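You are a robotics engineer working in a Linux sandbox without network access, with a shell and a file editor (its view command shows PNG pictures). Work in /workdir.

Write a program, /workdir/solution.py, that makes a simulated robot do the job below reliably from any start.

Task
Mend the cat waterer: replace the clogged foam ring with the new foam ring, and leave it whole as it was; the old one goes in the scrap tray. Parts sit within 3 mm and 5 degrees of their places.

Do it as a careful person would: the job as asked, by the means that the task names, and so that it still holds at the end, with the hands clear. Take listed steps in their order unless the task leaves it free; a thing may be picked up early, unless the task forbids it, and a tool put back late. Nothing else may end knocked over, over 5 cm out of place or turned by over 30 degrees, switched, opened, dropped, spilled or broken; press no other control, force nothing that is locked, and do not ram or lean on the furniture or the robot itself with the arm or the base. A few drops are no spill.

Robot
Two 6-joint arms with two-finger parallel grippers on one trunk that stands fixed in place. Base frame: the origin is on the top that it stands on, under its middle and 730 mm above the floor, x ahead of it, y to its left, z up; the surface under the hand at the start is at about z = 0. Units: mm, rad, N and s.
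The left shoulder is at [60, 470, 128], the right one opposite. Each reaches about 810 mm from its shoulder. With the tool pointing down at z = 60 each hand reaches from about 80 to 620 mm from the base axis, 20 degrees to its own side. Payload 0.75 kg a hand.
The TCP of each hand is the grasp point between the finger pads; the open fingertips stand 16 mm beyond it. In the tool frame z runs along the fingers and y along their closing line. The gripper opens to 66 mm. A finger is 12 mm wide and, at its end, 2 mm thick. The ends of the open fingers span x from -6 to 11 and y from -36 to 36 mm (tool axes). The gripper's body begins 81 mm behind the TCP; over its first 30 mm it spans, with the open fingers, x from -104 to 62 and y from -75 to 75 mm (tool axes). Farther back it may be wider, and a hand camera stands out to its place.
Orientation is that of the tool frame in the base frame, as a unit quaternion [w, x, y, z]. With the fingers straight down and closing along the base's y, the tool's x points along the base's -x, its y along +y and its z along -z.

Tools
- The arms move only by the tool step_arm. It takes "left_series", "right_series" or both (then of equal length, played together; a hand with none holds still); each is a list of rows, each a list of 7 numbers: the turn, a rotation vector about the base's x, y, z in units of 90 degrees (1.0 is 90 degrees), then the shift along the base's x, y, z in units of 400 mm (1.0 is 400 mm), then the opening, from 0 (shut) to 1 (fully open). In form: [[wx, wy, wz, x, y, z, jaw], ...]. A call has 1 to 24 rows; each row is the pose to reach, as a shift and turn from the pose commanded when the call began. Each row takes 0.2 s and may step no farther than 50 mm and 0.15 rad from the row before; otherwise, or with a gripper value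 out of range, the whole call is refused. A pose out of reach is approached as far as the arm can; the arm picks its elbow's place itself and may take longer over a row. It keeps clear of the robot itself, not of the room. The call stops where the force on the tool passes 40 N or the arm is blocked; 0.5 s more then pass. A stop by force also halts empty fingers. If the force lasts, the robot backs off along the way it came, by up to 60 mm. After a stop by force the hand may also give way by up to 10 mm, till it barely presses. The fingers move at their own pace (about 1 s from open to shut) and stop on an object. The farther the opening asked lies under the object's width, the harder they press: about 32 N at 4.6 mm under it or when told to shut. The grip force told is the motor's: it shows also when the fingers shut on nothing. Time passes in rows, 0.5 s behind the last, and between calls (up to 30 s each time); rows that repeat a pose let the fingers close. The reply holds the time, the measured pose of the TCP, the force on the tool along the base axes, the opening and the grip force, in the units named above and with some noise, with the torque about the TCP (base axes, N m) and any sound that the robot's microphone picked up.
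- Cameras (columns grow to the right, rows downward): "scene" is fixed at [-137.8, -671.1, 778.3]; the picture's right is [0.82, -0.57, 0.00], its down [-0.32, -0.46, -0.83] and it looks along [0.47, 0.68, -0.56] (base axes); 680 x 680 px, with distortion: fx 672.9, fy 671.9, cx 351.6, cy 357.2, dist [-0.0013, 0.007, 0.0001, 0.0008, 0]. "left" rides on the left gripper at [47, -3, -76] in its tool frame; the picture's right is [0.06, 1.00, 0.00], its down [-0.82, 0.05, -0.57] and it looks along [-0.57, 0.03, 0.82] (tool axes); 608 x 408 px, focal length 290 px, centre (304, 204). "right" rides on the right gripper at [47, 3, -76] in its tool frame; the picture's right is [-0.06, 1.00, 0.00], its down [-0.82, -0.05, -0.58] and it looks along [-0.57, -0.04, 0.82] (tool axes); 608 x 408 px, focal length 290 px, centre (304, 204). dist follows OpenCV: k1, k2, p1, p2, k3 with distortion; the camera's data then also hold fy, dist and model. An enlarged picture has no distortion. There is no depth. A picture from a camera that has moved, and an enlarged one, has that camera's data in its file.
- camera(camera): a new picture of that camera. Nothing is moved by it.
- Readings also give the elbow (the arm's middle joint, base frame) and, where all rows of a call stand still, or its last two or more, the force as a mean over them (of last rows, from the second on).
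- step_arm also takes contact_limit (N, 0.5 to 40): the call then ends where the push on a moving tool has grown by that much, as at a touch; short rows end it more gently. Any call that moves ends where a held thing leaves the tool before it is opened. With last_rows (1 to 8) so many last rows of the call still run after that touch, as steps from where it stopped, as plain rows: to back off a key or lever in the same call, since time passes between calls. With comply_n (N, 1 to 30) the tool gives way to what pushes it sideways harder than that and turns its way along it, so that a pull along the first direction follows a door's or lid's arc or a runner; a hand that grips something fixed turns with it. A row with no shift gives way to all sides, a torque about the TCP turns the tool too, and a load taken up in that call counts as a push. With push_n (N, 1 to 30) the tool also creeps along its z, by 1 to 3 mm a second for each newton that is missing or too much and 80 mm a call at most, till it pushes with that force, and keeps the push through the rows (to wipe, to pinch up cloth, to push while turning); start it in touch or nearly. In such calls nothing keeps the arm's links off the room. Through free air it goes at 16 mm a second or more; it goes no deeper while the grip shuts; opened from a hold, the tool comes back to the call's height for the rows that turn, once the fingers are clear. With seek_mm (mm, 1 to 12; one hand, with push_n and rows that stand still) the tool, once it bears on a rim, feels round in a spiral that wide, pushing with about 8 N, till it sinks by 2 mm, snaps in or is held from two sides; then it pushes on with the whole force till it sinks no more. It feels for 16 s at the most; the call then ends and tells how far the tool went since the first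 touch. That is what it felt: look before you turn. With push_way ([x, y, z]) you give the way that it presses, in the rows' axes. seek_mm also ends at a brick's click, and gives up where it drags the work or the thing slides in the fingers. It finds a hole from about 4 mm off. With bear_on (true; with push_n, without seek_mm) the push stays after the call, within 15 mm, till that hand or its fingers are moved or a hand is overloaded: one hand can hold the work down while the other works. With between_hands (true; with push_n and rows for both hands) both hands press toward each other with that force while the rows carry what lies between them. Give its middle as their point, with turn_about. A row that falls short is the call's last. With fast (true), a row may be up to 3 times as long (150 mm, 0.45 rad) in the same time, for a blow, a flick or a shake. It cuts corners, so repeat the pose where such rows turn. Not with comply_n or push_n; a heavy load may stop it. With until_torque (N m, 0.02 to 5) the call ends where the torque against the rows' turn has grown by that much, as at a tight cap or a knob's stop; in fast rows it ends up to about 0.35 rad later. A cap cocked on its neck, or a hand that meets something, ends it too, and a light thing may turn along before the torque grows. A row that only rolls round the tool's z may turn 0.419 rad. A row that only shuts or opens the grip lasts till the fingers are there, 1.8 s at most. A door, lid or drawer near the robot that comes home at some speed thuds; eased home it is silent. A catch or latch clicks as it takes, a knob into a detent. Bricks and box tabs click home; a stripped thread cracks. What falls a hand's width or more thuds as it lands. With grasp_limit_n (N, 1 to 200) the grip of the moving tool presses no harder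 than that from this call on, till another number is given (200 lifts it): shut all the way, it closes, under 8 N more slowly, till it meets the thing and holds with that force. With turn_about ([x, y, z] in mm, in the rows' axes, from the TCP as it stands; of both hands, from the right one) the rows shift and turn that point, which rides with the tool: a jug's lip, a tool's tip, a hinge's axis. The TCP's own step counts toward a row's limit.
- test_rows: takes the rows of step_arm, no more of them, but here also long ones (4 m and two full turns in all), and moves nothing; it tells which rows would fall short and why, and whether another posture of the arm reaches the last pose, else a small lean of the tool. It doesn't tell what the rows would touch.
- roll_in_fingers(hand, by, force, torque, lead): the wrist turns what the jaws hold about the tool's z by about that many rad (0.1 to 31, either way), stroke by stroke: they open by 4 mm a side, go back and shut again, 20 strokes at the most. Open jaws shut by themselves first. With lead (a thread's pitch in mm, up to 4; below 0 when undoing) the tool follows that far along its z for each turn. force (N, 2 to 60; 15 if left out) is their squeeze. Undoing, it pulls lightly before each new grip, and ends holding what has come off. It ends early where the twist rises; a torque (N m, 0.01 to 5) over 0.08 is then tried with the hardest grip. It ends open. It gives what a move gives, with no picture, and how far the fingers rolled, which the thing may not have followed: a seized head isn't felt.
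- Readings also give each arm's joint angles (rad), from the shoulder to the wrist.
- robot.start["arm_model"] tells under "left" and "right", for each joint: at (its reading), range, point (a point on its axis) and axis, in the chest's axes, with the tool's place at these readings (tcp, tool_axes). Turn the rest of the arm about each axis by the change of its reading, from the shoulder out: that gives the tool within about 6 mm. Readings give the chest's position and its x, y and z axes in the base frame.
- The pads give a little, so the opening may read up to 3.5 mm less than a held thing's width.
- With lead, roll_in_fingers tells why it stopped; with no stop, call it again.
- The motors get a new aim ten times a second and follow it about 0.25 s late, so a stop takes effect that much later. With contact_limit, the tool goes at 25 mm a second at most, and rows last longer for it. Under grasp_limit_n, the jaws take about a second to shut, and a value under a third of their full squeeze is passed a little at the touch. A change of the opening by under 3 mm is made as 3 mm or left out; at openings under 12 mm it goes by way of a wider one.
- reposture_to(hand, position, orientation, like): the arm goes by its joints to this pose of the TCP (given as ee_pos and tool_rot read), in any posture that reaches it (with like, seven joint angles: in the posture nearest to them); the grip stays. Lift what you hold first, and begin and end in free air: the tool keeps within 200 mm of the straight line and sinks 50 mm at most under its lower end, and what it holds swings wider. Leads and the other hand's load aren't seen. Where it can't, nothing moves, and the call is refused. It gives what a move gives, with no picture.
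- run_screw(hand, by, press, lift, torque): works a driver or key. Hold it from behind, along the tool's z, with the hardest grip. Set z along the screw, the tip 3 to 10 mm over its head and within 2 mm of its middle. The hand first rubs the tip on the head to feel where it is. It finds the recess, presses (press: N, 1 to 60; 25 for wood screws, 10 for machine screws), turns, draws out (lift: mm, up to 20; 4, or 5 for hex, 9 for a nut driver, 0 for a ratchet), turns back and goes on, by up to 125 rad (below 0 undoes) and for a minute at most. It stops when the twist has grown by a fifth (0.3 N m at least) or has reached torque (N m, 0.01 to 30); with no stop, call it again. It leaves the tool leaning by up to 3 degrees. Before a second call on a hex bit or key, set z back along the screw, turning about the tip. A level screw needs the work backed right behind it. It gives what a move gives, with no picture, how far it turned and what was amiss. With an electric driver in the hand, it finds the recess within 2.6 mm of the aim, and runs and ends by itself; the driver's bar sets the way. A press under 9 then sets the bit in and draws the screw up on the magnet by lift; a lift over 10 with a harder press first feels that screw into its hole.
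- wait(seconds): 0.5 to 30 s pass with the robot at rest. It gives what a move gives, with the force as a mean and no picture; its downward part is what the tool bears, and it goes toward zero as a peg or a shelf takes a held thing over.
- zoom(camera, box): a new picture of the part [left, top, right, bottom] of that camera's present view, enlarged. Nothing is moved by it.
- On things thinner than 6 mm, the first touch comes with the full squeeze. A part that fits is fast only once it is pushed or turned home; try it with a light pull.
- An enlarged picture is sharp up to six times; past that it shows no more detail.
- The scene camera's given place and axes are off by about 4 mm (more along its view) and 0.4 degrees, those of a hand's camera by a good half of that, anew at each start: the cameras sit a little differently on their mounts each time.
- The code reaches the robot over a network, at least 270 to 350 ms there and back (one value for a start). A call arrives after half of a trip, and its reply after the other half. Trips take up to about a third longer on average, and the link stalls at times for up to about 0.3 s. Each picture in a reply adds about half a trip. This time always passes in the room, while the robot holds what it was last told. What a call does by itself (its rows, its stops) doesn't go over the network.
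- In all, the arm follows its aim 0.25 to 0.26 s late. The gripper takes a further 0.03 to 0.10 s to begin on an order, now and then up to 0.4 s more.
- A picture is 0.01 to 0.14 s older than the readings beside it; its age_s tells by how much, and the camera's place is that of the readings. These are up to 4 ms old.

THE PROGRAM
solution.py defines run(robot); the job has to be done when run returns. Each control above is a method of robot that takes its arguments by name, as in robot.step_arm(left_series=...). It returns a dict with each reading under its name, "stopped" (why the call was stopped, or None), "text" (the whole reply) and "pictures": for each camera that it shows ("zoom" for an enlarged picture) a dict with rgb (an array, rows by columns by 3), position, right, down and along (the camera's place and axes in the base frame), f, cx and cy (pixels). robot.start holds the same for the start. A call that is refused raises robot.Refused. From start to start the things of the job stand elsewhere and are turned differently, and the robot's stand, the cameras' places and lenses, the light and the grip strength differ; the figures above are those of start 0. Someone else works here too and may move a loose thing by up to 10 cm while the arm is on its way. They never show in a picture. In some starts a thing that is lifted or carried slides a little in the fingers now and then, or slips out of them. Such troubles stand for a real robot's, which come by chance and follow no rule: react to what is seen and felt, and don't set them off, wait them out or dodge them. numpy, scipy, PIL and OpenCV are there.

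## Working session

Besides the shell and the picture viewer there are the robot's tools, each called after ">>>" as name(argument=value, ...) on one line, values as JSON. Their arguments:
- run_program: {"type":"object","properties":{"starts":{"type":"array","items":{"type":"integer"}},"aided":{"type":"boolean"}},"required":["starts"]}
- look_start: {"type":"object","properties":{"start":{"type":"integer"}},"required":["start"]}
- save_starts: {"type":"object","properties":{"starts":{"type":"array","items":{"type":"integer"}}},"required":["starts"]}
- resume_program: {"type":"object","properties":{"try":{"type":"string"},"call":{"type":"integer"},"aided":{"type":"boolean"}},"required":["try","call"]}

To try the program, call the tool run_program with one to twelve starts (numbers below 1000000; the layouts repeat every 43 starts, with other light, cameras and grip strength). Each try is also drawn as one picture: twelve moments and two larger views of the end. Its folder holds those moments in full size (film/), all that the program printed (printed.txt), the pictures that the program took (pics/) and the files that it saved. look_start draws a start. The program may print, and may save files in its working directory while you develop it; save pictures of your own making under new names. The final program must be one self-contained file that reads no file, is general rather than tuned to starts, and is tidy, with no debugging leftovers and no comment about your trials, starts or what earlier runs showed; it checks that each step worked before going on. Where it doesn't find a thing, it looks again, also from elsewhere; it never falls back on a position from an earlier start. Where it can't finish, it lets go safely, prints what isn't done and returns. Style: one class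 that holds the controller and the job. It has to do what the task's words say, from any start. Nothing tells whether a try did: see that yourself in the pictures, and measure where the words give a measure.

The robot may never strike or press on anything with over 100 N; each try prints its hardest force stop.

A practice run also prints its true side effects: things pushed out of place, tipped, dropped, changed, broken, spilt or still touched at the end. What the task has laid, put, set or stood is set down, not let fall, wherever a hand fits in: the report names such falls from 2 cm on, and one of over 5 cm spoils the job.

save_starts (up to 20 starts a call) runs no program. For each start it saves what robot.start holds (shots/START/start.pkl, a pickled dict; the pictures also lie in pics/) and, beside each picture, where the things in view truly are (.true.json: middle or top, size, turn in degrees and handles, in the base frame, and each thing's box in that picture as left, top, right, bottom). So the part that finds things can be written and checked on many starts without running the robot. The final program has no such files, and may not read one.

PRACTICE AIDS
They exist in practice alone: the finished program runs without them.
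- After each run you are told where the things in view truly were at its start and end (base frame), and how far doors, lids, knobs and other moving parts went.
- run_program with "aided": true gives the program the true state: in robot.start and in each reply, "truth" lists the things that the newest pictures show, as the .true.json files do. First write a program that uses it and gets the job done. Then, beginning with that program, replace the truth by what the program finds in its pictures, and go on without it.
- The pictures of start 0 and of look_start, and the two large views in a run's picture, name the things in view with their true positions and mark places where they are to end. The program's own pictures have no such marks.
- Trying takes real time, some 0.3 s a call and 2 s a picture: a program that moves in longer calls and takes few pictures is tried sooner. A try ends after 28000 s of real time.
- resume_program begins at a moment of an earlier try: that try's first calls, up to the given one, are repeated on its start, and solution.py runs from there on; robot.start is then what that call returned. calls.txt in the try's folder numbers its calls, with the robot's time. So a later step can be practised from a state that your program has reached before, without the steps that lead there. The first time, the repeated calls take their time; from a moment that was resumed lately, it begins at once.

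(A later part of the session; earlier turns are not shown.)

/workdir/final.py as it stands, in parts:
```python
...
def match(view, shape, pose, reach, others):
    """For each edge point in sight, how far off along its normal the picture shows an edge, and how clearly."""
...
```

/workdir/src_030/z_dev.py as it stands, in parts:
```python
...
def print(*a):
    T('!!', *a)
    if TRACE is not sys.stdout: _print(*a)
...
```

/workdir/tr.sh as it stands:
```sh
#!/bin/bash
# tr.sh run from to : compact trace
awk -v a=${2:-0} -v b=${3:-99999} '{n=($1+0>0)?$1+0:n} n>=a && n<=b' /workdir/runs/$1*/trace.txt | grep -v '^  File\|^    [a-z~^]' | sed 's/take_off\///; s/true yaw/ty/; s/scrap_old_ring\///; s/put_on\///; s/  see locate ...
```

>>> run_program(starts=[28,29,30,31,32,33,34,35,36,37,38,40], aided=false)

```text
start 28: the program ran to its end; ended at 690 s after 363 calls; force stops 0; side effects: none; picture: runs/031_start28/film.png
truly, at the start (base frame, mm): new foam ring middle [231.0, -35.0, 25.0], turned 90.0 degrees; filter tray middle [360.0, 150.0, 77.0], turned -90.0 degrees; carbon filter middle [360.0, 150.0, 77.0], turned -90.0 degrees; steel top middle [360.0, 150.0, 91.0], turned -90.0 degrees; riser tube middle [360.0, 150.0, 90.0], turned -90.0 degrees; flower spout middle [360.0, 150.0, 131.0], turned -90.0 degrees; scrap top [310.0, 420.0, 13.0], turned -90.0 degrees; red shorts middle [304.0, -429.0, 34.0], its own corners (two of the hem, then the upper outer ends) [[258.0, -419.0, 1.0], [267.0, -548.0, 1.0], [371.0, -547.0, 5.0], [397.0, -399.0, 2.0]], the middle of its top edge [324.0, -505.0, 1.0], 18% lying open; scrap tray middle [310.0, 420.0, 22.0], turned -90.0 degrees; address label middle [240.0, 660.0, 77.0],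 turned -90.0 degrees; label feeder middle [266.0, 660.0, 40.0], turned -90.0 degrees; waterer basin middle [360.0, 150.0, 44.0], turned -90.0 degrees; grey project board middle [360.0, 150.0, 5.0], turned -90.0 degrees; toy fish middle [97.0, 615.0, 13.0], turned -5.0 degrees
truly, at the end (base frame, mm): filter tray middle [362.0, 151.0, 77.0], turned -91.0 degrees; carbon filter middle [362.0, 151.0, 77.0], turned -91.0 degrees; steel top middle [362.0, 150.0, 91.0], turned -91.0 degrees; flower spout middle [361.0, 151.0, 131.0], turned -89.0 degrees; clogged foam ring middle [307.0, 418.0, 29.0], turned -89.0 degrees; scrap top [310.0, 420.0, 13.0], turned -90.0 degrees; red shorts middle [304.0, -429.0, 34.0], its own corners (two of the hem, then the upper outer ends) [[258.0, -419.0, 1.0], [267.0, -548.0, 1.0], [371.0, -547.0, 5.0], [397.0, -399.0, 2.0]], the middle of its top edge [324.0, -505.0, 1.0], 18% lying open; scrap tray middle [310.0, 420.0, 22.0], turned -90.0 degrees; address label middle [240.0, 660.0, 77.0], turned -90.0 degrees; label feeder middle [266.0, 660.0, 40.0], turned -90.0 degrees; waterer basin middle [361.0, 151.0, 44.0], turned -91.0 degrees; grey project board middle [360.0, 150.0, 5.0], turned -90.0 degrees; toy fish middle [97.0, 615.0, 13.0], turned -5.0 degrees
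The fingers met something on their way round the new foam ring.
The new foam ring slipped from the fingers.
The new foam ring has fallen over.
The waterer is mended.
calls 363 time 690.1

start 29: the program ran to its end; ended at 553 s after 293 calls; force stops 0; side effects: none; picture: runs/031_start29/film.png
truly, at the start (base frame, mm): new foam ring middle [260.0, 6.0, 25.0], turned -158.0 degrees; filter tray middle [360.0, 150.0, 77.0], turned -90.0 degrees; carbon filter middle [360.0, 150.0, 77.0], turned -90.0 degrees; steel top middle [360.0, 150.0, 91.0], turned -90.0 degrees; riser tube middle [360.0, 150.0, 90.0], turned -90.0 degrees; flower spout middle [360.0, 150.0, 131.0], turned -90.0 degrees; scrap top [310.0, 420.0, 13.0], turned -90.0 degrees; red shorts middle [304.0, -429.0, 34.0], its own corners (two of the hem, then the upper outer ends) [[258.0, -419.0, 1.0], [267.0, -548.0, 1.0], [371.0, -547.0, 5.0], [397.0, -399.0, 2.0]], the middle of its top edge [324.0, -505.0, 1.0], 18% lying open; scrap tray middle [310.0, 420.0, 22.0], turned -90.0 degrees; waterer basin middle [360.0, 150.0, 44.0], turned -90.0 degrees; grey project board middle [360.0, 150.0, 5.0], turned -90.0 degrees; address label middle [240.0, 660.0, 77.0], turned -90.0 degrees
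truly, at the end (base frame, mm): filter tray middle [361.0, 150.0, 77.0], turned -92.0 degrees; carbon filter middle [361.0, 150.0, 77.0], turned -92.0 degrees; steel top middle [362.0, 150.0, 91.0], turned -91.0 degrees; flower spout middle [360.0, 149.0, 131.0], turned -90.0 degrees; clogged foam ring middle [309.0, 419.0, 29.0], turned -90.0 degrees; scrap top [310.0, 420.0, 13.0], turned -90.0 degrees; red shorts middle [304.0, -429.0, 34.0], its own corners (two of the hem, then the upper outer ends) [[258.0, -419.0, 1.0], [267.0, -548.0, 1.0], [371.0, -547.0, 5.0], [397.0, -399.0, 2.0]], the middle of its top edge [324.0, -505.0, 1.0], 18% lying open; scrap tray middle [310.0, 420.0, 22.0], turned -90.0 degrees; waterer basin middle [360.0, 149.0, 44.0], turned -90.0 degrees; grey project board middle [360.0, 150.0, 5.0], turned -90.0 degrees
The waterer is mended.
calls 293 time 553.2

start 30: the program ran to its end; ended at 509 s after 267 calls; force stops 0; side effects: none; picture: runs/031_start30/film.png
truly, at the start (base frame, mm): new foam ring middle [259.0, 10.0, 25.0], turned 28.0 degrees; filter tray middle [360.0, 150.0, 77.0], turned -90.0 degrees; carbon filter middle [360.0, 150.0, 77.0], turned -90.0 degrees; steel top middle [360.0, 150.0, 91.0], turned -90.0 degrees; riser tube middle [360.0, 150.0, 90.0], turned -90.0 degrees; flower spout middle [360.0, 150.0, 131.0], turned -90.0 degrees; scrap top [310.0, 420.0, 13.0], turned -90.0 degrees; red shorts middle [304.0, -429.0, 34.0], its own corners (two of the hem, then the upper outer ends) [[258.0, -419.0, 1.0], [267.0, -548.0, 1.0], [371.0, -547.0, 5.0], [397.0, -399.0, 2.0]], the middle of its top edge [324.0, -505.0, 1.0], 18% lying open; scrap tray middle [310.0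, 420.0, 22.0], turned -90.0 degrees; waterer basin middle [360.0, 150.0, 44.0], turned -90.0 degrees; grey project board middle [360.0, 150.0, 5.0], turned -90.0 degrees; address label middle [240.0, 660.0, 77.0], turned -90.0 degrees; label feeder middle [266.0, 660.0, 40.0], turned -90.0 degrees
truly, at the end (base frame, mm): filter tray middle [361.0, 150.0, 77.0], turned -91.0 degrees; carbon filter middle [361.0, 150.0, 77.0], turned -90.0 degrees; steel top middle [360.0, 149.0, 91.0], turned -90.0 degrees; flower spout middle [361.0, 150.0, 131.0], turned -89.0 degrees; clogged foam ring middle [309.0, 418.0, 29.0], turned -89.0 degrees; scrap top [310.0, 420.0, 13.0], turned -90.0 degrees; red shorts middle [304.0, -429.0, 34.0], its own corners (two of the hem, then the upper outer ends) [[258.0, -419.0, 1.0], [267.0, -548.0, 1.0], [371.0, -547.0, 5.0], [397.0, -399.0, 2.0]], the middle of its top edge [324.0, -505.0, 1.0], 18% lying open; scrap tray middle [310.0, 420.0, 22.0], turned -90.0 degrees; waterer basin middle [361.0, 150.0, 44.0], turned -90.0 degrees; grey project board middle [360.0, 150.0, 5.0], turned -90.0 degrees; address label middle [240.0, 660.0, 77.0], turned -90.0 degrees
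The waterer is mended.
calls 267 time 508.4

start 31: the program ran to its end; ended at 664 s after 355 calls; force stops 1, the hardest at 66 N; side effects: none; picture: runs/031_start31/film.png
truly, at the start (base frame, mm): new foam ring middle [222.0, -93.0, 25.0], turned -105.0 degrees; filter tray middle [360.0, 150.0, 77.0], turned -90.0 degrees; carbon filter middle [360.0, 150.0, 77.0], turned -90.0 degrees; steel top middle [360.0, 150.0, 91.0], turned -90.0 degrees; riser tube middle [360.0, 150.0, 90.0], turned -90.0 degrees; flower spout middle [360.0, 150.0, 131.0], turned -90.0 degrees; scrap top [310.0, 420.0, 13.0], turned -90.0 degrees; red shorts middle [304.0, -429.0, 34.0], its own corners (two of the hem, then the upper outer ends) [[258.0, -419.0, 1.0], [267.0, -548.0, 1.0], [371.0, -547.0, 5.0], [397.0, -399.0, 2.0]], the middle of its top edge [324.0, -505.0, 1.0], 18% lying open; scrap tray middle [310.0, 420.0, 22.0], turned -90.0 degrees; address label middle [240.0, 660.0, 77.0], turned -90.0 degrees; label feeder middle [266.0, 660.0, 40.0], turned -90.0 degrees; waterer basin middle [360.0, 150.0, 44.0], turned -90.0 degrees; grey project board middle [360.0, 150.0, 5.0], turned -90.0 degrees
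truly, at the end (base frame, mm): filter tray middle [354.0, 148.0, 77.0], turned -86.0 degrees; carbon filter middle [355.0, 148.0, 77.0], turned -86.0 degrees; steel top middle [354.0, 149.0, 91.0], turned -83.0 degrees; flower spout middle [354.0, 148.0, 131.0], turned -90.0 degrees; clogged foam ring middle [310.0, 415.0, 29.0], turned -104.0 degrees; scrap top [308.0, 419.0, 13.0], turned -91.0 degrees; red shorts middle [304.0, -429.0, 34.0], its own corners (two of the hem, then the upper outer ends) [[258.0, -419.0, 1.0], [267.0, -548.0, 1.0], [371.0, -547.0, 5.0], [397.0, -399.0, 2.0]], the middle of its top edge [324.0, -505.0, 1.0], 18% lying open; scrap tray middle [308.0, 419.0, 22.0], turned -91.0 degrees; address label middle [240.0, 660.0, 77.0], turned -90.0 degrees; label feeder middle [266.0, 660.0, 40.0], turned -90.0 degrees; waterer basin middle [354.0, 148.0, 44.0], turned -86.0 degrees; grey project board middle [360.0, 150.0, 5.0], turned -90.0 degrees
The clogged foam ring slipped from the fingers.
The waterer is mended.
calls 355 time 664.0

start 32: the program ran to its end; ended at 598 s after 313 calls; force stops 0; side effects: none; picture: runs/031_start32/film.png
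truly, at the start (base frame, mm): new foam ring middle [279.0, -27.0, 25.0], turned -173.0 degrees; filter tray middle [360.0, 150.0, 77.0], turned -90.0 degrees; carbon filter middle [360.0, 150.0, 77.0], turned -90.0 degrees; steel top middle [360.0, 150.0, 91.0], turned -90.0 degrees; riser tube middle [360.0, 150.0, 90.0], turned -90.0 degrees; flower spout middle [360.0, 150.0, 131.0], turned -90.0 degrees; scrap top [310.0, 420.0, 13.0], turned -90.0 degrees; red shorts middle [304.0, -429.0, 34.0], its own corners (two of the hem, then the upper outer ends) [[258.0, -419.0, 1.0], [267.0, -548.0, 1.0], [371.0, -547.0, 5.0], [397.0, -399.0, 2.0]], the middle of its top edge [324.0, -505.0, 1.0], 18% lying open; scrap tray middle [310.0, 420.0, 22.0], turned -90.0 degrees; address label middle [240.0, 660.0, 77.0], turned -90.0 degrees; waterer basin middle [360.0, 150.0, 44.0], turned -90.0 degrees; label feeder middle [266.0, 660.0, 40.0], turned -90.0 degrees; grey project board middle [360.0, 150.0, 5.0], turned -90.0 degrees; toy fish middle [97.0, 615.0, 13.0], turned -5.0 degrees
truly, at the end (base frame, mm): filter tray middle [360.0, 150.0, 77.0], turned -90.0 degrees; carbon filter middle [360.0, 149.0, 77.0], turned -90.0 degrees; steel top middle [361.0, 149.0, 91.0], turned -90.0 degrees; flower spout middle [360.0, 150.0, 131.0], turned -90.0 degrees; clogged foam ring middle [308.0, 419.0, 29.0], turned -93.0 degrees; scrap top [310.0, 420.0, 13.0], turned -90.0 degrees; red shorts middle [304.0, -429.0, 34.0], its own corners (two of the hem, then the upper outer ends) [[258.0, -419.0, 1.0], [267.0, -548.0, 1.0], [371.0, -547.0, 5.0], [397.0, -399.0, 2.0]], the middle of its top edge [324.0, -505.0, 1.0], 18% lying open; scrap tray middle [310.0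, 420.0, 22.0], turned -90.0 degrees; address label middle [240.0, 660.0, 77.0], turned -90.0 degrees; waterer basin middle [360.0, 150.0, 44.0], turned -90.0 degrees; label feeder middle [266.0, 660.0, 40.0], turned -90.0 degrees; grey project board middle [360.0, 150.0, 5.0], turned -90.0 degrees; toy fish middle [97.0, 615.0, 13.0], turned -5.0 degrees
The waterer is mended.
calls 313 time 598.2

start 33: the program ran to its end; ended at 600 s after 307 calls; force stops 0; side effects: none; picture: runs/031_start33/film.png
truly, at the start (base frame, mm): new foam ring middle [261.0, -115.0, 25.0], turned 109.0 degrees; filter tray middle [360.0, 150.0, 77.0], turned -90.0 degrees; carbon filter middle [360.0, 150.0, 77.0], turned -90.0 degrees; steel top middle [360.0, 150.0, 91.0], turned -90.0 degrees; riser tube middle [360.0, 150.0, 90.0], turned -90.0 degrees; flower spout middle [360.0, 150.0, 131.0], turned -90.0 degrees; scrap top [310.0, 420.0, 13.0], turned -90.0 degrees; red shorts middle [304.0, -429.0, 34.0], its own corners (two of the hem, then the upper outer ends) [[258.0, -419.0, 1.0], [267.0, -548.0, 1.0], [371.0, -547.0, 5.0], [397.0, -399.0, 2.0]], the middle of its top edge [324.0, -505.0, 1.0], 18% lying open; scrap tray middle [310.0, 420.0, 22.0], turned -90.0 degrees; waterer basin middle [360.0, 150.0, 44.0], turned -90.0 degrees; grey project board middle [360.0, 150.0, 5.0], turned -90.0 degrees; address label middle [240.0, 660.0, 77.0], turned -90.0 degrees
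truly, at the end (base frame, mm): filter tray middle [360.0, 152.0, 77.0], turned -89.0 degrees; carbon filter middle [359.0, 152.0, 77.0], turned -90.0 degrees; steel top middle [358.0, 152.0, 91.0], turned -90.0 degrees; riser tube middle [359.0, 152.0, 90.0], turned -91.0 degrees; flower spout middle [359.0, 152.0, 131.0], turned -90.0 degrees; clogged foam ring middle [309.0, 417.0, 29.0], turned -90.0 degrees; scrap top [310.0, 420.0, 13.0], turned -90.0 degrees; red shorts middle [304.0, -429.0, 34.0], its own corners (two of the hem, then the upper outer ends) [[258.0, -419.0, 1.0], [267.0, -548.0, 1.0], [371.0, -547.0, 5.0], [397.0, -399.0, 2.0]], the middle of its top edge [324.0, -505.0, 1.0], 18% lying open; scrap tray middle [310.0, 420.0, 22.0], turned -90.0 degrees; waterer basin middle [359.0, 152.0, 44.0], turned -91.0 degrees; grey project board middle [360.0, 150.0, 5.0], turned -90.0 degrees; address label middle [240.0, 660.0, 77.0], turned -90.0 degrees
The waterer is mended.
calls 307 time 599.7

start 34: the program ran to its end; ended at 587 s after 320 calls; force stops 0; side effects: none; picture: runs/031_start34/film.png
truly, at the start (base frame, mm): new foam ring middle [250.0, -52.0, 25.0], turned 59.0 degrees; filter tray middle [360.0, 150.0, 77.0], turned -90.0 degrees; steel top middle [360.0, 150.0, 91.0], turned -90.0 degrees; flower spout middle [360.0, 150.0, 131.0], turned -90.0 degrees; scrap top [310.0, 420.0, 13.0], turned -90.0 degrees; red shorts middle [304.0, -429.0, 34.0], its own corners (two of the hem, then the upper outer ends) [[258.0, -419.0, 1.0], [267.0, -548.0, 1.0], [371.0, -547.0, 5.0], [397.0, -399.0, 2.0]], the middle of its top edge [324.0, -505.0, 1.0], 18% lying open; scrap tray middle [310.0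, 420.0, 22.0], turned -90.0 degrees; address label middle [240.0, 660.0, 77.0], turned -90.0 degrees; label feeder middle [266.0, 660.0, 40.0], turned -90.0 degrees; waterer basin middle [360.0, 150.0, 44.0], turned -90.0 degrees; grey project board middle [360.0, 150.0, 5.0], turned -90.0 degrees; toy fish middle [97.0, 615.0, 13.0], turned -5.0 degrees
truly, at the end (base frame, mm): filter tray middle [362.0, 148.0, 77.0], turned -90.0 degrees; carbon filter middle [362.0, 147.0, 77.0], turned -90.0 degrees; steel top middle [363.0, 148.0, 91.0], turned -90.0 degrees; flower spout middle [361.0, 148.0, 131.0], turned -90.0 degrees; clogged foam ring middle [308.0, 419.0, 29.0], turned -91.0 degrees; scrap top [310.0, 420.0, 13.0], turned -90.0 degrees; red shorts middle [304.0, -429.0, 34.0], its own corners (two of the hem, then the upper outer ends) [[258.0, -419.0, 1.0], [267.0, -548.0, 1.0], [371.0, -547.0, 5.0], [397.0, -399.0, 2.0]], the middle of its top edge [324.0, -505.0, 1.0], 18% lying open; scrap tray middle [310.0, 420.0, 22.0], turned -90.0 degrees; address label middle [240.0, 660.0, 77.0], turned -90.0 degrees; label feeder middle [266.0, 660.0, 40.0], turned -90.0 degrees; waterer basin middle [361.0, 148.0, 44.0], turned -92.0 degrees; toy fish middle [97.0, 615.0, 13.0], turned -5.0 degrees; grey project board middle [360.0, 150.0, 5.0], turned -90.0 degrees
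The filter tray is no longer where it was.
The waterer is mended.
calls 320 time 586.6

start 35: the program ran to its end; ended at 206 s after 83 calls; force stops 0; side effects: none; picture: runs/031_start35/film.png
truly, at the start (base frame, mm): new foam ring middle [249.0, -135.0, 25.0], turned -17.0 degrees; filter tray middle [360.0, 150.0, 77.0], turned -90.0 degrees; carbon filter middle [360.0, 150.0, 77.0], turned -90.0 degrees; steel top middle [360.0, 150.0, 91.0], turned -90.0 degrees; riser tube middle [360.0, 150.0, 90.0], turned -90.0 degrees; flower spout middle [360.0, 150.0, 131.0], turned -90.0 degrees; scrap top [310.0, 420.0, 13.0], turned -90.0 degrees; scrap tray middle [310.0, 420.0, 22.0], turned -90.0 degrees; red shorts middle [304.0, -429.0, 34.0], its own corners (two of the hem, then the upper outer ends) [[258.0, -419.0, 1.0], [267.0, -548.0, 1.0], [371.0, -547.0, 5.0], [397.0, -399.0, 2.0]], the middle of its top edge [324.0, -505.0, 1.0], 18% lying open; address label middle [240.0, 660.0, 77.0], turned -90.0 degrees; waterer basin middle [360.0, 150.0, 44.0], turned -90.0 degrees; label feeder middle [266.0, 660.0, 40.0], turned -90.0 degrees; grey project board middle [360.0, 150.0, 5.0], turned -90.0 degrees; toy fish middle [97.0, 615.0, 13.0], turned -5.0 degrees
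truly, at the end (base frame, mm): new foam ring middle [249.0, -135.0, 25.0], turned -17.0 degrees; filter tray middle [361.0, 152.0, 86.0], turned -91.0 degrees; carbon filter middle [361.0, 152.0, 86.0], turned -91.0 degrees; steel top middle [361.0, 150.0, 101.0], turned -91.0 degrees; riser tube middle [360.0, 150.0, 102.0], turned -90.0 degrees; flower spout middle [285.0, -3.0, 23.0], turned -90.0 degrees; scrap top [310.0, 420.0, 13.0], turned -90.0 degrees; scrap tray middle [310.0, 420.0, 22.0], turned -90.0 degrees; red shorts middle [304.0, -429.0, 34.0], its own corners (two of the hem, then the upper outer ends) [[258.0, -419.0, 1.0], [267.0, -548.0, 1.0], [371.0, -547.0, 5.0], [397.0, -399.0, 2.0]], the middle of its top edge [324.0, -505.0, 1.0], 18% lying open; address label middle [240.0, 660.0, 77.0], turned -90.0 degrees; waterer basin middle [361.0, 150.0, 44.0], turned -90.0 degrees; label feeder middle [266.0, 660.0, 40.0], turned -90.0 degrees; grey project board middle [360.0, 150.0, 5.0], turned -90.0 degrees; toy fish middle [97.0, 615.0, 13.0], turned -5.0 degrees
Stopped, since the steel top was not found. Not done: take off the steel top; take off the carbon filter; take off the filter tray; take off the riser tube; put the clogged foam ring in the scrap tray; put on the new foam ring; put on the riser tube; put on the filter tray; put on the carbon filter; put on the steel top; put on the flower spout; take the hands clear.
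calls 83 time 205.4

start 36: the program ran to its end; ended at 546 s after 286 calls; force stops 0; side effects: none; picture: runs/031_start36/film.png
truly, at the start (base frame, mm): new foam ring middle [236.0, -106.0, 25.0], turned -122.0 degrees; filter tray middle [360.0, 150.0, 77.0], turned -90.0 degrees; carbon filter middle [360.0, 150.0, 77.0], turned -90.0 degrees; steel top middle [360.0, 150.0, 91.0], turned -90.0 degrees; riser tube middle [360.0, 150.0, 90.0], turned -90.0 degrees; flower spout middle [360.0, 150.0, 131.0], turned -90.0 degrees; scrap top [310.0, 420.0, 13.0], turned -90.0 degrees; red shorts middle [304.0, -429.0, 34.0], its own corners (two of the hem, then the upper outer ends) [[258.0, -419.0, 1.0], [267.0, -548.0, 1.0], [371.0, -547.0, 5.0], [397.0, -399.0, 2.0]], the middle of its top edge [324.0, -505.0, 1.0], 18% lying open; scrap tray middle [310.0, 420.0, 22.0], turned -90.0 degrees; address label middle [240.0, 660.0, 77.0], turned -90.0 degrees; waterer basin middle [360.0, 150.0, 44.0], turned -90.0 degrees; label feeder middle [266.0, 660.0, 40.0], turned -90.0 degrees; grey project board middle [360.0, 150.0, 5.0], turned -90.0 degrees; toy fish middle [97.0, 615.0, 13.0], turned -5.0 degrees
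truly, at the end (base frame, mm): filter tray middle [361.0, 150.0, 77.0], turned -91.0 degrees; carbon filter middle [362.0, 150.0, 77.0], turned -90.0 degrees; steel top middle [362.0, 150.0, 91.0], turned -90.0 degrees; flower spout middle [361.0, 150.0, 131.0], turned -90.0 degrees; clogged foam ring middle [310.0, 420.0, 29.0], turned -90.0 degrees; scrap top [310.0, 420.0, 13.0], turned -90.0 degrees; red shorts middle [304.0, -429.0, 34.0], its own corners (two of the hem, then the upper outer ends) [[258.0, -419.0, 1.0], [267.0, -548.0, 1.0], [371.0, -547.0, 5.0], [397.0, -399.0, 2.0]], the middle of its top edge [324.0, -505.0, 1.0], 18% lying open; scrap tray middle [310.0, 420.0, 22.0], turned -90.0 degrees; address label middle [240.0, 660.0, 77.0], turned -90.0 degrees; waterer basin middle [361.0, 150.0, 44.0], turned -90.0 degrees; label feeder middle [266.0, 660.0, 40.0], turned -90.0 degrees; grey project board middle [360.0, 150.0, 5.0], turned -90.0 degrees; toy fish middle [97.0, 615.0, 13.0], turned -5.0 degrees
The waterer is mended.
calls 286 time 545.6

start 37: the program ran to its end; ended at 559 s after 300 calls; force stops 0; side effects: none; picture: runs/031_start37/film.png
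truly, at the start (base frame, mm): new foam ring middle [224.0, -85.0, 25.0], turned 117.0 degrees; filter tray middle [360.0, 200.0, 77.0], turned -90.0 degrees; carbon filter middle [360.0, 200.0, 77.0], turned -90.0 degrees; steel top middle [360.0, 200.0, 91.0], turned -90.0 degrees; riser tube middle [360.0, 200.0, 90.0], turned -90.0 degrees; flower spout middle [360.0, 200.0, 131.0], turned -90.0 degrees; scrap top [310.0, 470.0, 13.0], turned -90.0 degrees; red shorts middle [304.0, -379.0, 34.0], its own corners (two of the hem, then the upper outer ends) [[258.0, -369.0, 1.0], [267.0, -498.0, 1.0], [371.0, -497.0, 5.0], [397.0, -349.0, 2.0]], the middle of its top edge [324.0, -455.0, 1.0], 18% lying open; waterer basin middle [360.0, 200.0, 44.0], turned -90.0 degrees; scrap tray middle [310.0, 470.0, 22.0], turned -90.0 degrees; grey project board middle [360.0, 200.0, 5.0], turned -90.0 degrees
truly, at the end (base frame, mm): filter tray middle [361.0, 199.0, 77.0], turned -91.0 degrees; carbon filter middle [361.0, 199.0, 77.0], turned -91.0 degrees; steel top middle [361.0, 199.0, 91.0], turned -91.0 degrees; riser tube middle [361.0, 200.0, 90.0], turned -92.0 degrees; flower spout middle [361.0, 200.0, 131.0], turned -90.0 degrees; clogged foam ring middle [307.0, 468.0, 29.0], turned -93.0 degrees; red shorts middle [304.0, -379.0, 34.0], its own corners (two of the hem, then the upper outer ends) [[258.0, -369.0, 1.0], [267.0, -498.0, 1.0], [371.0, -497.0, 5.0], [397.0, -349.0, 2.0]], the middle of its top edge [324.0, -455.0, 1.0], 18% lying open; waterer basin middle [361.0, 200.0, 44.0], turned -90.0 degrees; scrap tray middle [310.0, 470.0, 22.0], turned -90.0 degrees; grey project board middle [360.0, 200.0, 5.0], turned -90.0 degrees
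The waterer is mended.
calls 300 time 559.3

start 38: the program ran to its end; ended at 362 s after 191 calls; force stops 0; side effects: none; picture: runs/031_start38/film.png
truly, at the start (base frame, mm): new foam ring middle [224.0, -37.0, 25.0], turned 133.0 degrees; filter tray middle [360.0, 150.0, 77.0], turned -90.0 degrees; carbon filter middle [360.0, 150.0, 77.0], turned -90.0 degrees; steel top middle [360.0, 150.0, 91.0], turned -90.0 degrees; riser tube middle [360.0, 150.0, 90.0], turned -90.0 degrees; flower spout middle [360.0, 150.0, 131.0], turned -90.0 degrees; scrap top [310.0, 420.0, 13.0], turned -90.0 degrees; red shorts middle [304.0, -429.0, 34.0], its own corners (two of the hem, then the upper outer ends) [[258.0, -419.0, 1.0], [267.0, -548.0, 1.0], [371.0, -547.0, 5.0], [397.0, -399.0, 2.0]], the middle of its top edge [324.0, -505.0, 1.0], 18% lying open; scrap tray middle [310.0, 420.0, 22.0], turned -90.0 degrees; waterer basin middle [360.0, 150.0, 44.0], turned -90.0 degrees; grey project board middle [360.0, 150.0, 5.0], turned -90.0 degrees; address label middle [240.0, 660.0, 77.0], turned -90.0 degrees
truly, at the end (base frame, mm): new foam ring middle [224.0, -37.0, 25.0], turned 133.0 degrees; filter tray middle [97.0, 253.0, 18.0], turned -87.0 degrees; carbon filter middle [258.0, 275.0, 23.0], turned -90.0 degrees; steel top middle [463.0, 319.0, 27.0], turned -89.0 degrees; cordless pump middle [364.0, 146.0, 38.0], turned -90.0 degrees; riser tube middle [440.0, 474.0, 51.0], turned -80.0 degrees; flower spout middle [122.0, 107.0, 14.0], turned -90.0 degrees; clogged foam ring middle [364.0, 146.0, 31.0], turned -91.0 degrees; scrap top [310.0, 420.0, 13.0], turned -90.0 degrees; red shorts middle [304.0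, -429.0, 34.0], its own corners (two of the hem, then the upper outer ends) [[258.0, -419.0, 1.0], [267.0, -548.0, 1.0], [371.0, -547.0, 5.0], [397.0, -399.0, 2.0]], the middle of its top edge [324.0, -505.0, 1.0], 18% lying open; scrap tray middle [310.0, 420.0, 22.0], turned -90.0 degrees; waterer basin middle [362.0, 149.0, 44.0], turned -92.0 degrees
The clogged foam ring is no longer where it was.
The clogged foam ring is no longer where it was.
The clogged foam ring is no longer where it was.
The clogged foam ring is no longer where it was.
The clogged foam ring is no longer where it was.
The clogged foam ring is no longer where it was.
Stopped, since a step failed again and again. Not done: put the clogged foam ring in the scrap tray; put on the new foam ring; put on the riser tube; put on the filter tray; put on the carbon filter; put on the steel top; put on the flower spout; take the hands clear.
calls 191 time 361.6

start 40: the program ran to its end; ended at 575 s after 304 calls; force stops 0; side effects: none; picture: runs/031_start40/film.png
truly, at the start (base frame, mm): new foam ring middle [255.0, 15.0, 25.0], turned 154.0 degrees; filter tray middle [360.0, 150.0, 77.0], turned -90.0 degrees; carbon filter middle [360.0, 150.0, 77.0], turned -90.0 degrees; steel top middle [360.0, 150.0, 91.0], turned -90.0 degrees; riser tube middle [360.0, 150.0, 90.0], turned -90.0 degrees; flower spout middle [360.0, 150.0, 131.0], turned -90.0 degrees; scrap top [310.0, 420.0, 13.0], turned -90.0 degrees; red shorts middle [304.0, -429.0, 34.0], its own corners (two of the hem, then the upper outer ends) [[258.0, -419.0, 1.0], [267.0, -548.0, 1.0], [371.0, -547.0, 5.0], [397.0, -399.0, 2.0]], the middle of its top edge [324.0, -505.0, 1.0], 18% lying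 open; scrap tray middle [310.0, 420.0, 22.0], turned -90.0 degrees; waterer basin middle [360.0, 150.0, 44.0], turned -90.0 degrees; grey project board middle [360.0, 150.0, 5.0], turned -90.0 degrees; address label middle [240.0, 660.0, 77.0], turned -90.0 degrees
truly, at the end (base frame, mm): filter tray middle [361.0, 151.0, 77.0], turned -90.0 degrees; carbon filter middle [360.0, 151.0, 77.0], turned -90.0 degrees; steel top middle [361.0, 151.0, 91.0], turned -90.0 degrees; flower spout middle [360.0, 151.0, 131.0], turned -90.0 degrees; clogged foam ring middle [308.0, 423.0, 29.0], turned -94.0 degrees; scrap top [310.0, 420.0, 13.0], turned -90.0 degrees; red shorts middle [304.0, -429.0, 34.0], its own corners (two of the hem, then the upper outer ends) [[258.0, -419.0, 1.0], [267.0, -548.0, 1.0], [371.0, -547.0, 5.0], [397.0, -399.0, 2.0]], the middle of its top edge [324.0, -505.0, 1.0], 18% lying open; scrap tray middle [310.0, 420.0, 22.0], turned -90.0 degrees; waterer basin middle [360.0, 151.0, 44.0], turned -90.0 degrees; grey project board middle [360.0, 150.0, 5.0], turned -90.0 degrees
truly, parts that move: small brown carton right top flap turns from 90 (shut) to 0 (open) degrees: -0 at the start, -0 to -0 on the way, -0 at the end; small brown carton back top flap turns from 90 (shut) to 0 (open) degrees: 0 at the start, 0 to 0 on the way, 0 at the end; small brown carton right wall turns from 90 (shut) to 0 (open) degrees: 2 at the start, 2 to 2 on the way, 2 at the end
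The clogged foam ring slipped from the fingers.
The riser tube is no longer where it was.
The waterer is mended.
calls 304 time 575.1
```

```bash
cd /workdir && ./tr.sh 031_start35 14 70
```

```text
14 see fingertips [278.8 -43.3 229.9] [-8.5 2.7 74.8] q 0.77 
15 see waterer [359.2 140.2 6.7] [-0.7 0.5 -0. ] q 0.59 
16 R survey/calibrate/travel [295.5 16.9 178. ] F [0.8, 0.8, 2.9] gap 66.0 0.0 
17 see waterer [353.2 148.8 8.6] [-0.2 0. 1.1] q 0.57 
18 R survey/make_way_for/travel [302. -182.2 246.1] F [1.3, 2.7, 0.4] gap 66.0 0.1 
19 L take/find/travel [313.3 148.5 226.9] F [-3.0, 3.2, -1.9] gap 66.0 0.1 
20 see waterer [352.7 147.2 9.5] [-0. 0.1 -0.9] q 0.79 
20 ref waterer [352.7 147.2 9.5] [-0. 0.1 -0.9] q 0.00 
20 see flower spout [353.1 147.3 9.2] [0. -0. -0.9] q 0.71 
21 R take/grasp/hold_down [349.1 87. 116.3] F [-2.9, -3.3, 1.1] gap 0.0 25.8 
22 R take/grasp/hold_down/settle [355.3 87.1 108.9] F [1.0, 1.7, 1.9] gap 0.0 25.8 
23 R take/grasp/hold_down/settle [351.8 87.2 107.8] F [3.0, 2.5, -1.4] gap 0.0 25.7 
24 R take/grasp/hold_down/lower [350.6 87.9 98.5] F [-0.5, -1.4, 3.9] gap 0.0 26.1 row 7: touch
25 R take/grasp/hold_down/load [351.5 86.1 98.6] F [0.7, 0.61, 25.43] gap 0.0 25.4 
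26 L take/grasp/travel [352.4 153.2 188.7] F [0.0, -1.1, 1.4] gap 66.0 0.1 
27 see waterer [352.5 146.5 9. ] [0. 0.3 -0.9] q 0.72 
27 ref waterer [352.5 146.5 9. ] [0. 0.3 -0.9] q 0.00 
27 see flower spout [353.1 146.5 8.4] [-0. 0.1 -0.9] q 0.68 
28 L take/grasp/settle [354.2 150. 177.3] F [0.5, -0.2, 1.4] gap 66.0 0.1 
29 L take/grasp/lower [353.5 150.3 140.9] F [1.1, -0.4, 1.9] gap 66.0 0.0 
30 L take/grasp/settle [354.4 148.2 140.6] F [-3.5, 3.1, -0.2] gap 66.0 0.0 
31 L take/grasp/set_jaw [354.5 147.7 141.1] F [-4.95, 5.18, 0.41] gap 51.5 33.1 
32 L take/grasp/pull_loose/load [354.7 146.6 146.6] F [-1.71, 1.82, -4.6] gap 51.5 32.6 heard: pop
33 L take/grasp/pull_loose/load [354.3 146.1 149.3] F [-0.94, 1.22, -6.54] gap 51.5 33.2 
34 L take/grasp/pull_loose/load [354.7 146. 149.9] F [-2.42, 2.63, -12.89] gap 51.5 32.9 
35 L take/grasp/pull_loose/load [354.7 146. 150. ] F [-0.58, 1.65, -14.32] gap 51.5 32.9 
36 L take/grasp/pull_loose/load [355.4 145. 152.1] F [1.33, -0.81, -15.27] gap 51.5 33.0 
37 L take/grasp/pull_loose/load [355.1 142.6 155.1] F [-0.24, -0.96, -19.49] gap 51.5 33.0 
38 L take/grasp/pull_loose/load [355.4 141.5 156.4] F [0.0, -1.21, -20.88] gap 51.5 32.6 
39 see flower spout [355.9 139.1 24.6] [0. -0.7 0.1] q 0.44 
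39 see flower spout [356.7 148.6 23.1] [3.8 -0.9 -0.8] q 0.60 
40 L take/grasp/rise [355.6 148.7 172. ] F [-0.9, -1.6, -1.7] gap 51.5 33.2 heard: pop
41 R take/grasp/let_up/load [351.1 88.7 107.1] F [-1.4, -1.78, -1.28] gap 0.0 25.7 
42 R take/grasp/let_up [352.1 90.7 144.5] F [-0.6, -0.3, -1.0] gap 0.0 25.8 
43 R take/grasp/let_up/make_way_for/travel [297.6 -178.4 251.8] F [2.4, 2.1, 0.5] gap 66.0 0.0 
44 L put_aside/stand_at/set_down/travel [271.4 -1.8 62.1] F [0.7, -0.7, 1.7] gap 51.5 33.0 
45 see flower spout [270.9 -0.2 -71.6] [1.5 -0.3 -0.9] q 0.67 
46 L put_aside/stand_at/set_down [276.5 -2.5 42.2] F [0.8, -1.4, 1.0] gap 51.5 33.0 
47 L put_aside/stand_at/set_down/lower [276.9 -2.4 33.8] F [-0.9, -0.5, 5.4] gap 51.5 33.3 row 5: touch
48 L put_aside/stand_at/set_down/release/set_jaw [277.1 -2.4 33.8] F [-0.25, 0.43, 0.96] gap 66.0 0.1 
49 L put_aside/stand_at/set_down/release/rise [279.7 -5.5 89.9] F [-0.8, 0.3, -2.5] gap 66.0 0.1 
50 see flower spout [276. -5.3 -98.5] [-0.1 -0.1 -0.5] q 0.77 
51 L take/find/travel [312. 143.7 200.8] F [3.3, -3.3, 1.2] gap 66.0 0.1 
52 see waterer [354. 149.1 11.4] [-0. 0. -1.4] q 0.30 
52 see waterer [354.1 149.1 11.3] [-0. 0. -1.4] q 0.29 
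53 L take/find/travel [284.5 143.7 275. ] F [0.8, 0.1, -2.5] gap 66.0 0.0 
54 see waterer [354.8 147.3 9.9] [-0. -0. -2.1] q 0.35 
54 see waterer [354.8 147.3 9.8] [-0. -0. -2.1] q 0.35 
54 see_fallen steel top [354.9 156.3 20.8] [6.8 -1. -1.8] q 0.49 
55 L take/find/travel [242.6 257.2 280.7] F [2.6, -2.8, 1.4] gap 66.0 0.2 
56 see waterer [354.2 146.4 9.8] [0.5 0.3 -2.5] q 0.35 
56 see waterer [354.4 146.1 9.4] [0.5 0.3 -2.5] q 0.35 
56 see_fallen steel top [353.8 158.3 20.7] [6.7 -1.8 -1.7] q 0.27 
57 L take/find/travel [244.6 35. 267.3] F [-1.8, 5.4, -2.8] gap 66.0 0.2 
58 see waterer [354.7 145.8 11.9] [-0.1 0.2 -2.8] q 0.38 
58 see waterer [354.7 145.8 11.9] [-0.1 0.2 -2.8] q 0.38 
58 see_fallen steel top [357.6 135.6 19.2] [-11.8 -8.7 5.2] q 0.16 
59 L take/find/travel [182.3 148. 300.5] F [1.4, -3.2, 3.2] gap 66.0 0.1 
60 see waterer [360.3 146.8 7.4] [0.3 -0. -3.9] q 0.32 
60 see waterer [357.8 148. 9.9] [0.2 0. -4.2] q 0.31 
60 see_fallen steel top [344.1 157.8 31.1] [8.7 -10.2 -5.3] q 0.24 
61 L take/find/discover/overviews/travel [310.1 396.3 295.3] F [-3.0, 0.8, -2.7] gap 66.0 0.1 
62 R take/find/discover/overviews/travel [309.2 -464.6 322.8] F [-3.0, 1.0, -3.2] gap 66.0 0.0 
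63 see waterer [356.2 146. 9.2] [-0.1 0.1 -1.3] q 0.46 
64 L take/find/travel [313.2 147.9 192.2] F [-3.0, 2.8, -2.0] gap 66.0 0.0 
65 see waterer [354. 148.1 12.4] [0.2 -0.1 -2.4] q 0.26 
65 see waterer [354. 148.1 12.4] [0.2 -0.1 -2.4] q 0.26 
66 L take/find/travel [287.4 141.6 277.6] F [0.3, -0.5, -2.1] gap 66.0 0.0 
67 see waterer [354.8 148.1 12.9] [0.3 -0.2 -2.1] q 0.33 
67 see waterer [354.8 147.2 10.1] [-0. -0. -2.] q 0.34 
67 see_fallen steel top [355.1 156.2 21.1] [6.8 -1.1 -1.8] q 0.47 
68 L take/find/travel [243.5 259. 277.5] F [1.9, -2.8, 1.9] gap 66.0 0.2 
69 see waterer [359.5 146.3 9.5] [0.2 -0.1 -3.4] q 0.33 
69 see waterer [353.8 147. 12.4] [0.4 0.3 -4.6] q 0.34 
69 see_fallen steel top [355.4 157. 19.4] [6. -2.4 -2.9] q 0.27 
70 L take/find/travel [246. 33.3 267.8] F [-2.9, 5.1, -3.6] gap 66.0 0.1 
```

View /workdir/runs/031_start35/film.png

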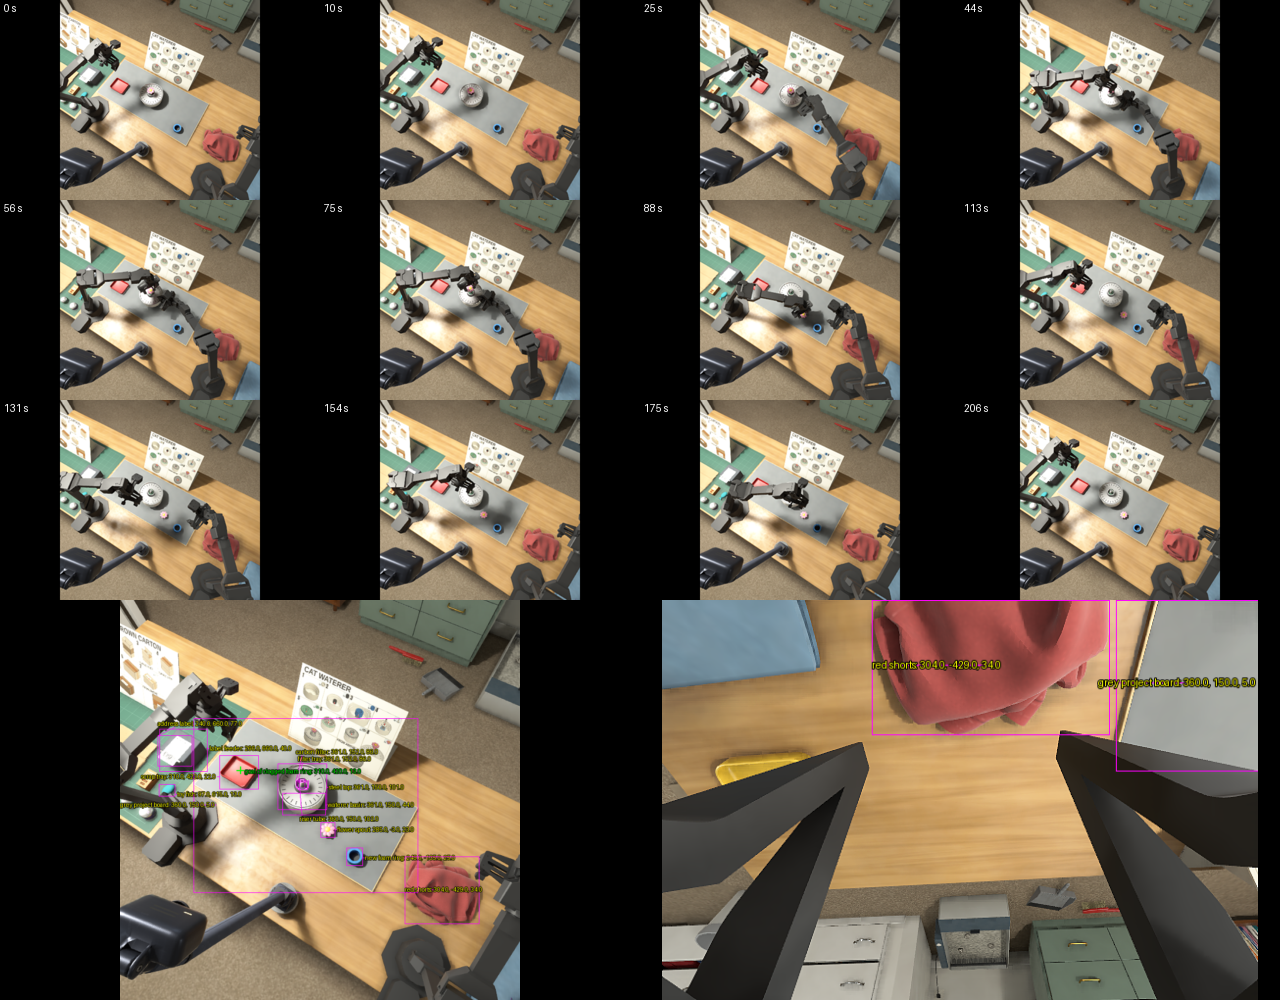

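```bash
cd /workdir && ./tr.sh 031_start38 104 150
```

```text
104 L take/grasp/lower [365.1 153.1 117. ] F [1.2, -1.1, 0.6] gap 36.1 0.0 
105 L take/grasp/lower [364.5 156.5 112.4] F [3.0, -3.5, -0.3] gap 36.1 0.0 
106 L take/grasp/set_jaw [364.6 155.5 112.8] F [3.89, -5.02, 0.01] gap 14.5 33.2 
107 L take/grasp/pull_loose/load [364.8 155.6 112.9] F [2.41, -2.49, -4.05] gap 14.5 33.4 
108 L take/grasp/pull_loose/load [364.8 155.3 113.2] F [2.69, -1.22, -8.53] gap 14.5 33.0 
109 L take/grasp/pull_loose/load [365. 155.3 113.1] F [1.78, -1.37, -10.54] gap 14.5 33.0 
110 L take/grasp/pull_loose/load [365.2 154.7 113.8] F [1.98, -0.28, -14.17] gap 14.5 32.9 
111 L take/grasp/pull_loose/load [368.9 150.2 152.4] F [-0.24, -0.13, -2.33] gap 14.5 32.5 heard: pop, pop
112 see riser tube [369.9 142.5 47.2] [-4.2 -2.9 -0.6] q 0.65 
113 L take/grasp/rise [364. 157.5 193.1] F [-3.3, 3.2, -1.4] gap 14.5 32.9 
114 R take/grasp/let_up/load [360.2 74.7 92.6] F [3.44, 3.66, 3.74] gap 0.0 25.6 
115 R take/grasp/let_up [359.4 74.6 108. ] F [0.4, -0.1, -1.9] gap 0.0 25.4 
116 R take/grasp/let_up/make_way_for/travel [306.1 -172.7 245.5] F [2.1, 2.3, 1.0] gap 66.0 0.2 
117 L put_aside/stand_at/set_down/travel [442. 480.8 142.4] F [0.9, -0.1, 2.5] gap 14.5 32.9 
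118 see riser tube [435.6 479.2 36.8] [-1. 1.2 -0.5] q 0.62 
119 L put_aside/stand_at/set_down [438.5 480.3 117.9] F [0.9, 1.0, 1.0] gap 14.3 32.8 
120 L put_aside/stand_at/set_down/lower [439.5 479.7 72. ] F [2.9, 0.3, 5.2] gap 14.3 32.6 row 16: touch
121 L put_aside/stand_at/set_down/release/set_jaw [436.2 479.7 72.1] F [-0.86, 0.04, 0.26] gap 36.3 0.0 
122 L put_aside/stand_at/set_down/release/rise [434.9 479.4 128.8] F [0.5, -0.1, -2.2] gap 36.3 0.0 
123 see riser tube [434.2 480.8 -31.5] [0.3 0.3 -0.1] q 0.59 
123 see riser tube [434. 480.9 -31.5] [0.3 0.4 -0.7] q 0.60 
124 L find_scrap_tray/travel [254.4 417.2 287.3] F [2.1, -0.3, 2.0] gap 66.0 0.1 
126 L take/find/travel [312.4 154.8 121.4] F [0.7, -0.1, 1.1] gap 66.0 0.0 
127 see waterer [363.9 152.1 7.4] [0.1 0.3 0.2] q 0.35 
127 see waterer [363.9 152.1 7.4] [0.1 0.3 0.2] q 0.35 
128 L take/find/travel [293.2 155.4 210.5] F [0.3, 0.4, -2.4] gap 66.0 0.0 
129 see waterer [363.2 154.8 8.3] [0.1 0.2 -0. ] q 0.50 
129 ref waterer [363.1 154.8 8.4] [0.2 0.3 -0. ] q 0.56 
129 see clogged foam ring [365.8 152.4 6.4] [-0.1 0. 0.1] q 0.78 
130 L take/grasp/travel [366.6 152.4 86.6] F [-0.4, -0.2, 1.6] gap 66.0 0.1 
131 see waterer [363.2 152.3 7.2] [0.1 0.1 -0. ] q 0.37 
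!! The clogged foam ring is no longer where it was.
132 L withdraw/set_jaw [366.9 152.7 85.9] F [0.55, -0.81, 1.63] gap 66.0 0.0 
133 L withdraw/rise [368.4 153.7 185.6] F [0.2, 0.3, -2.2] gap 66.0 0.1 
134 R withdraw/set_jaw [305.4 -175.4 245.1] F [-0.02, -0.09, -0.16] gap 66.0 0.0 
135 R withdraw/rise [305.4 -175.4 245.1] F [-0.7, 1.7, 0.4] gap 66.0 0.1 
136 L find_scrap_tray/travel [244.5 430.1 290.8] F [1.4, -1.0, 3.0] gap 66.0 0.1 
138 L take/find/travel [316.7 149.8 121.1] F [0.8, -1.1, 2.4] gap 66.0 0.0 
139 see waterer [362. 154.4 8. ] [0. 0.1 0.1] q 0.45 
139 ref waterer [361.9 154.4 8. ] [0. 0.1 0.1] q 0.52 
139 see clogged foam ring [363.9 151.8 7.5] [-0.1 0.2 0. ] q 0.78 
140 L take/grasp/travel [367.5 152.6 84.6] F [0.1, -0.7, 0.7] gap 66.0 0.1 
141 see waterer [363. 152.3 7.1] [0.1 0.2 -0.1] q 0.37 
!! The clogged foam ring is no longer where it was.
142 L withdraw/set_jaw [367.3 152.7 83.9] F [0.35, -0.44, 1.74] gap 66.0 0.1 
143 L withdraw/rise [367.8 153.6 187. ] F [0.1, 0.1, -3.0] gap 66.0 0.1 
144 R withdraw/set_jaw [305.4 -175.4 245.1] F [-0.03, 0.11, -0.02] gap 66.0 0.1 
145 R withdraw/rise [305.4 -175.4 245.1] F [-0.44, -0.05, -0.02] gap 66.0 0.0 
146 L find_scrap_tray/travel [245.4 429. 293.6] F [2.6, -1.1, 1.6] gap 66.0 0.0 
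148 L take/find/travel [316.3 150.9 123.8] F [1.2, 0.4, 1.7] gap 66.0 0.0 
149 see waterer [361.9 154.6 7.8] [0. 0.1 0.1] q 0.46 
149 ref waterer [361.9 154.6 7.8] [0. 0.2 0.1] q 0.53 
149 see clogged foam ring [364. 152. 7.2] [-0.1 0.1 0. ] q 0.77 
150 L take/grasp/travel [366.3 152.7 83.5] F [-0.2, -0.3, 1.7] gap 66.0 0.0 
```

```bash
cd /workdir && for d in runs/029* runs/031* runs/030* runs/026*; do echo -n "$d: "; grep -h 'pull_loose\|grasp/rise.*pop' $d/trace.txt | grep -v '^[0-9]*   see' | python3 -c "
import sys,re
o=[];last=0
for l in sys.stdin:
    m=re.match(r'(\d+) L \S+ \[\s*(\S+)\s+(\S+)\s+([\d.]+)\s*\] F \[(.*?)\]',l)
    if not m: continue
    n=int(m[1])
    if n>last+5: o.append('|')
    last=n
    o.append('%d/%d%s'%(float(m[4]),-float(m[5].split(',')[2]),'*' if 'pop' in l else ''))
print(' '.join(o))"; done
```

```text
runs/029_start15: | 148/4* 157/1 | 113/16 130/1*
runs/029_start16: | 146/3* 152/5 165/1 | 115/7 116/12 139/2*
runs/029_start18: | 145/4* 158/1 | 115/5 115/12 141/1*
runs/029_start19: | 142/9 160/2* | 117/3* 129/1
runs/029_start20: | 150/3* 164/0 | 123/3* 133/2
runs/029_start21: | 147/10* 158/1 | 114/12 131/3*
runs/029_start22: | 148/3* 159/1 | 113/7 113/14 114/15 145/2*
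runs/029_start23: | 139/10 147/8* 148/14 148/17 151/18 189/2* | 128/2 137/2
runs/029_start24: | 146/3* 155/5 166/1 | 114/5 114/10 136/2*
runs/029_start25: | 148/3* 157/1 | 112/6 129/2*
runs/029_start26: | 144/4* 158/1 | 113/8 113/16 139/1*
runs/029_start27: | 144/5* 154/1 | 114/17 131/2*
runs/031_start28: | 142/6* 146/6 146/12 174/3* | 117/2 129/1
runs/031_start29: | 151/4* 154/6 155/14 157/17 189/0* | 120/2 131/2
runs/031_start30: | 147/3* 158/2 | 120/4* 130/1
runs/031_start31: | 150/3* 159/1 | 115/11 132/2*
runs/031_start32: | 146/4* 152/4 167/2 | 114/9 115/9 140/2*
runs/031_start33: | 138/11 158/1* | 114/12 114/11 136/2*
runs/031_start34: | 143/3* 155/1 | 115/5 116/12 116/15 147/1*
runs/031_start35: | 146/4* 149/6 149/12 150/14 152/15 155/19 156/20 172/1*
runs/031_start36: | 140/12 150/5* 165/1 | 114/6 114/13 138/1*
runs/031_start37: | 144/10* 147/7 147/13 148/18 178/1* | 120/3 131/1
runs/031_start38: | 148/4* 160/1 | 112/4 113/8 113/10 113/14 152/2*
runs/031_start40: | 143/7* 149/5 163/2 | 115/15 129/3*
runs/030_start18: | 144/4* 157/1 | 115/9 130/1*
runs/030_start21: | 146/3* 158/1 | 122/4* 134/1
runs/030_start26: | 144/4* 156/1 | 113/7 114/16 114/13 147/1*
runs/030_start27: | 142/2* 148/4 161/1 | 115/17 115/19 136/3*
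runs/026_start10: | 147/3* 158/1 | 117/2* 125/1 132/2
runs/026_start2: | 150/2* 159/1 | 115/8 115/14 115/14 116/19 157/1*
runs/026_start3: | 140/10 161/1* | 117/7* 126/1 136/1
runs/026_start4: | 145/3* 157/1 | 115/7 116/11 116/16 145/1*
runs/026_start5: | 139/8 150/5* 164/2 | 116/17 135/1*
runs/026_start7: | 147/2* 158/1 | 113/7 114/15 140/1*
runs/026_start8: | 145/2* 155/1 | 114/8 132/1*
runs/026_start9: | 150/3* 160/1 | 124/3* 137/1
```

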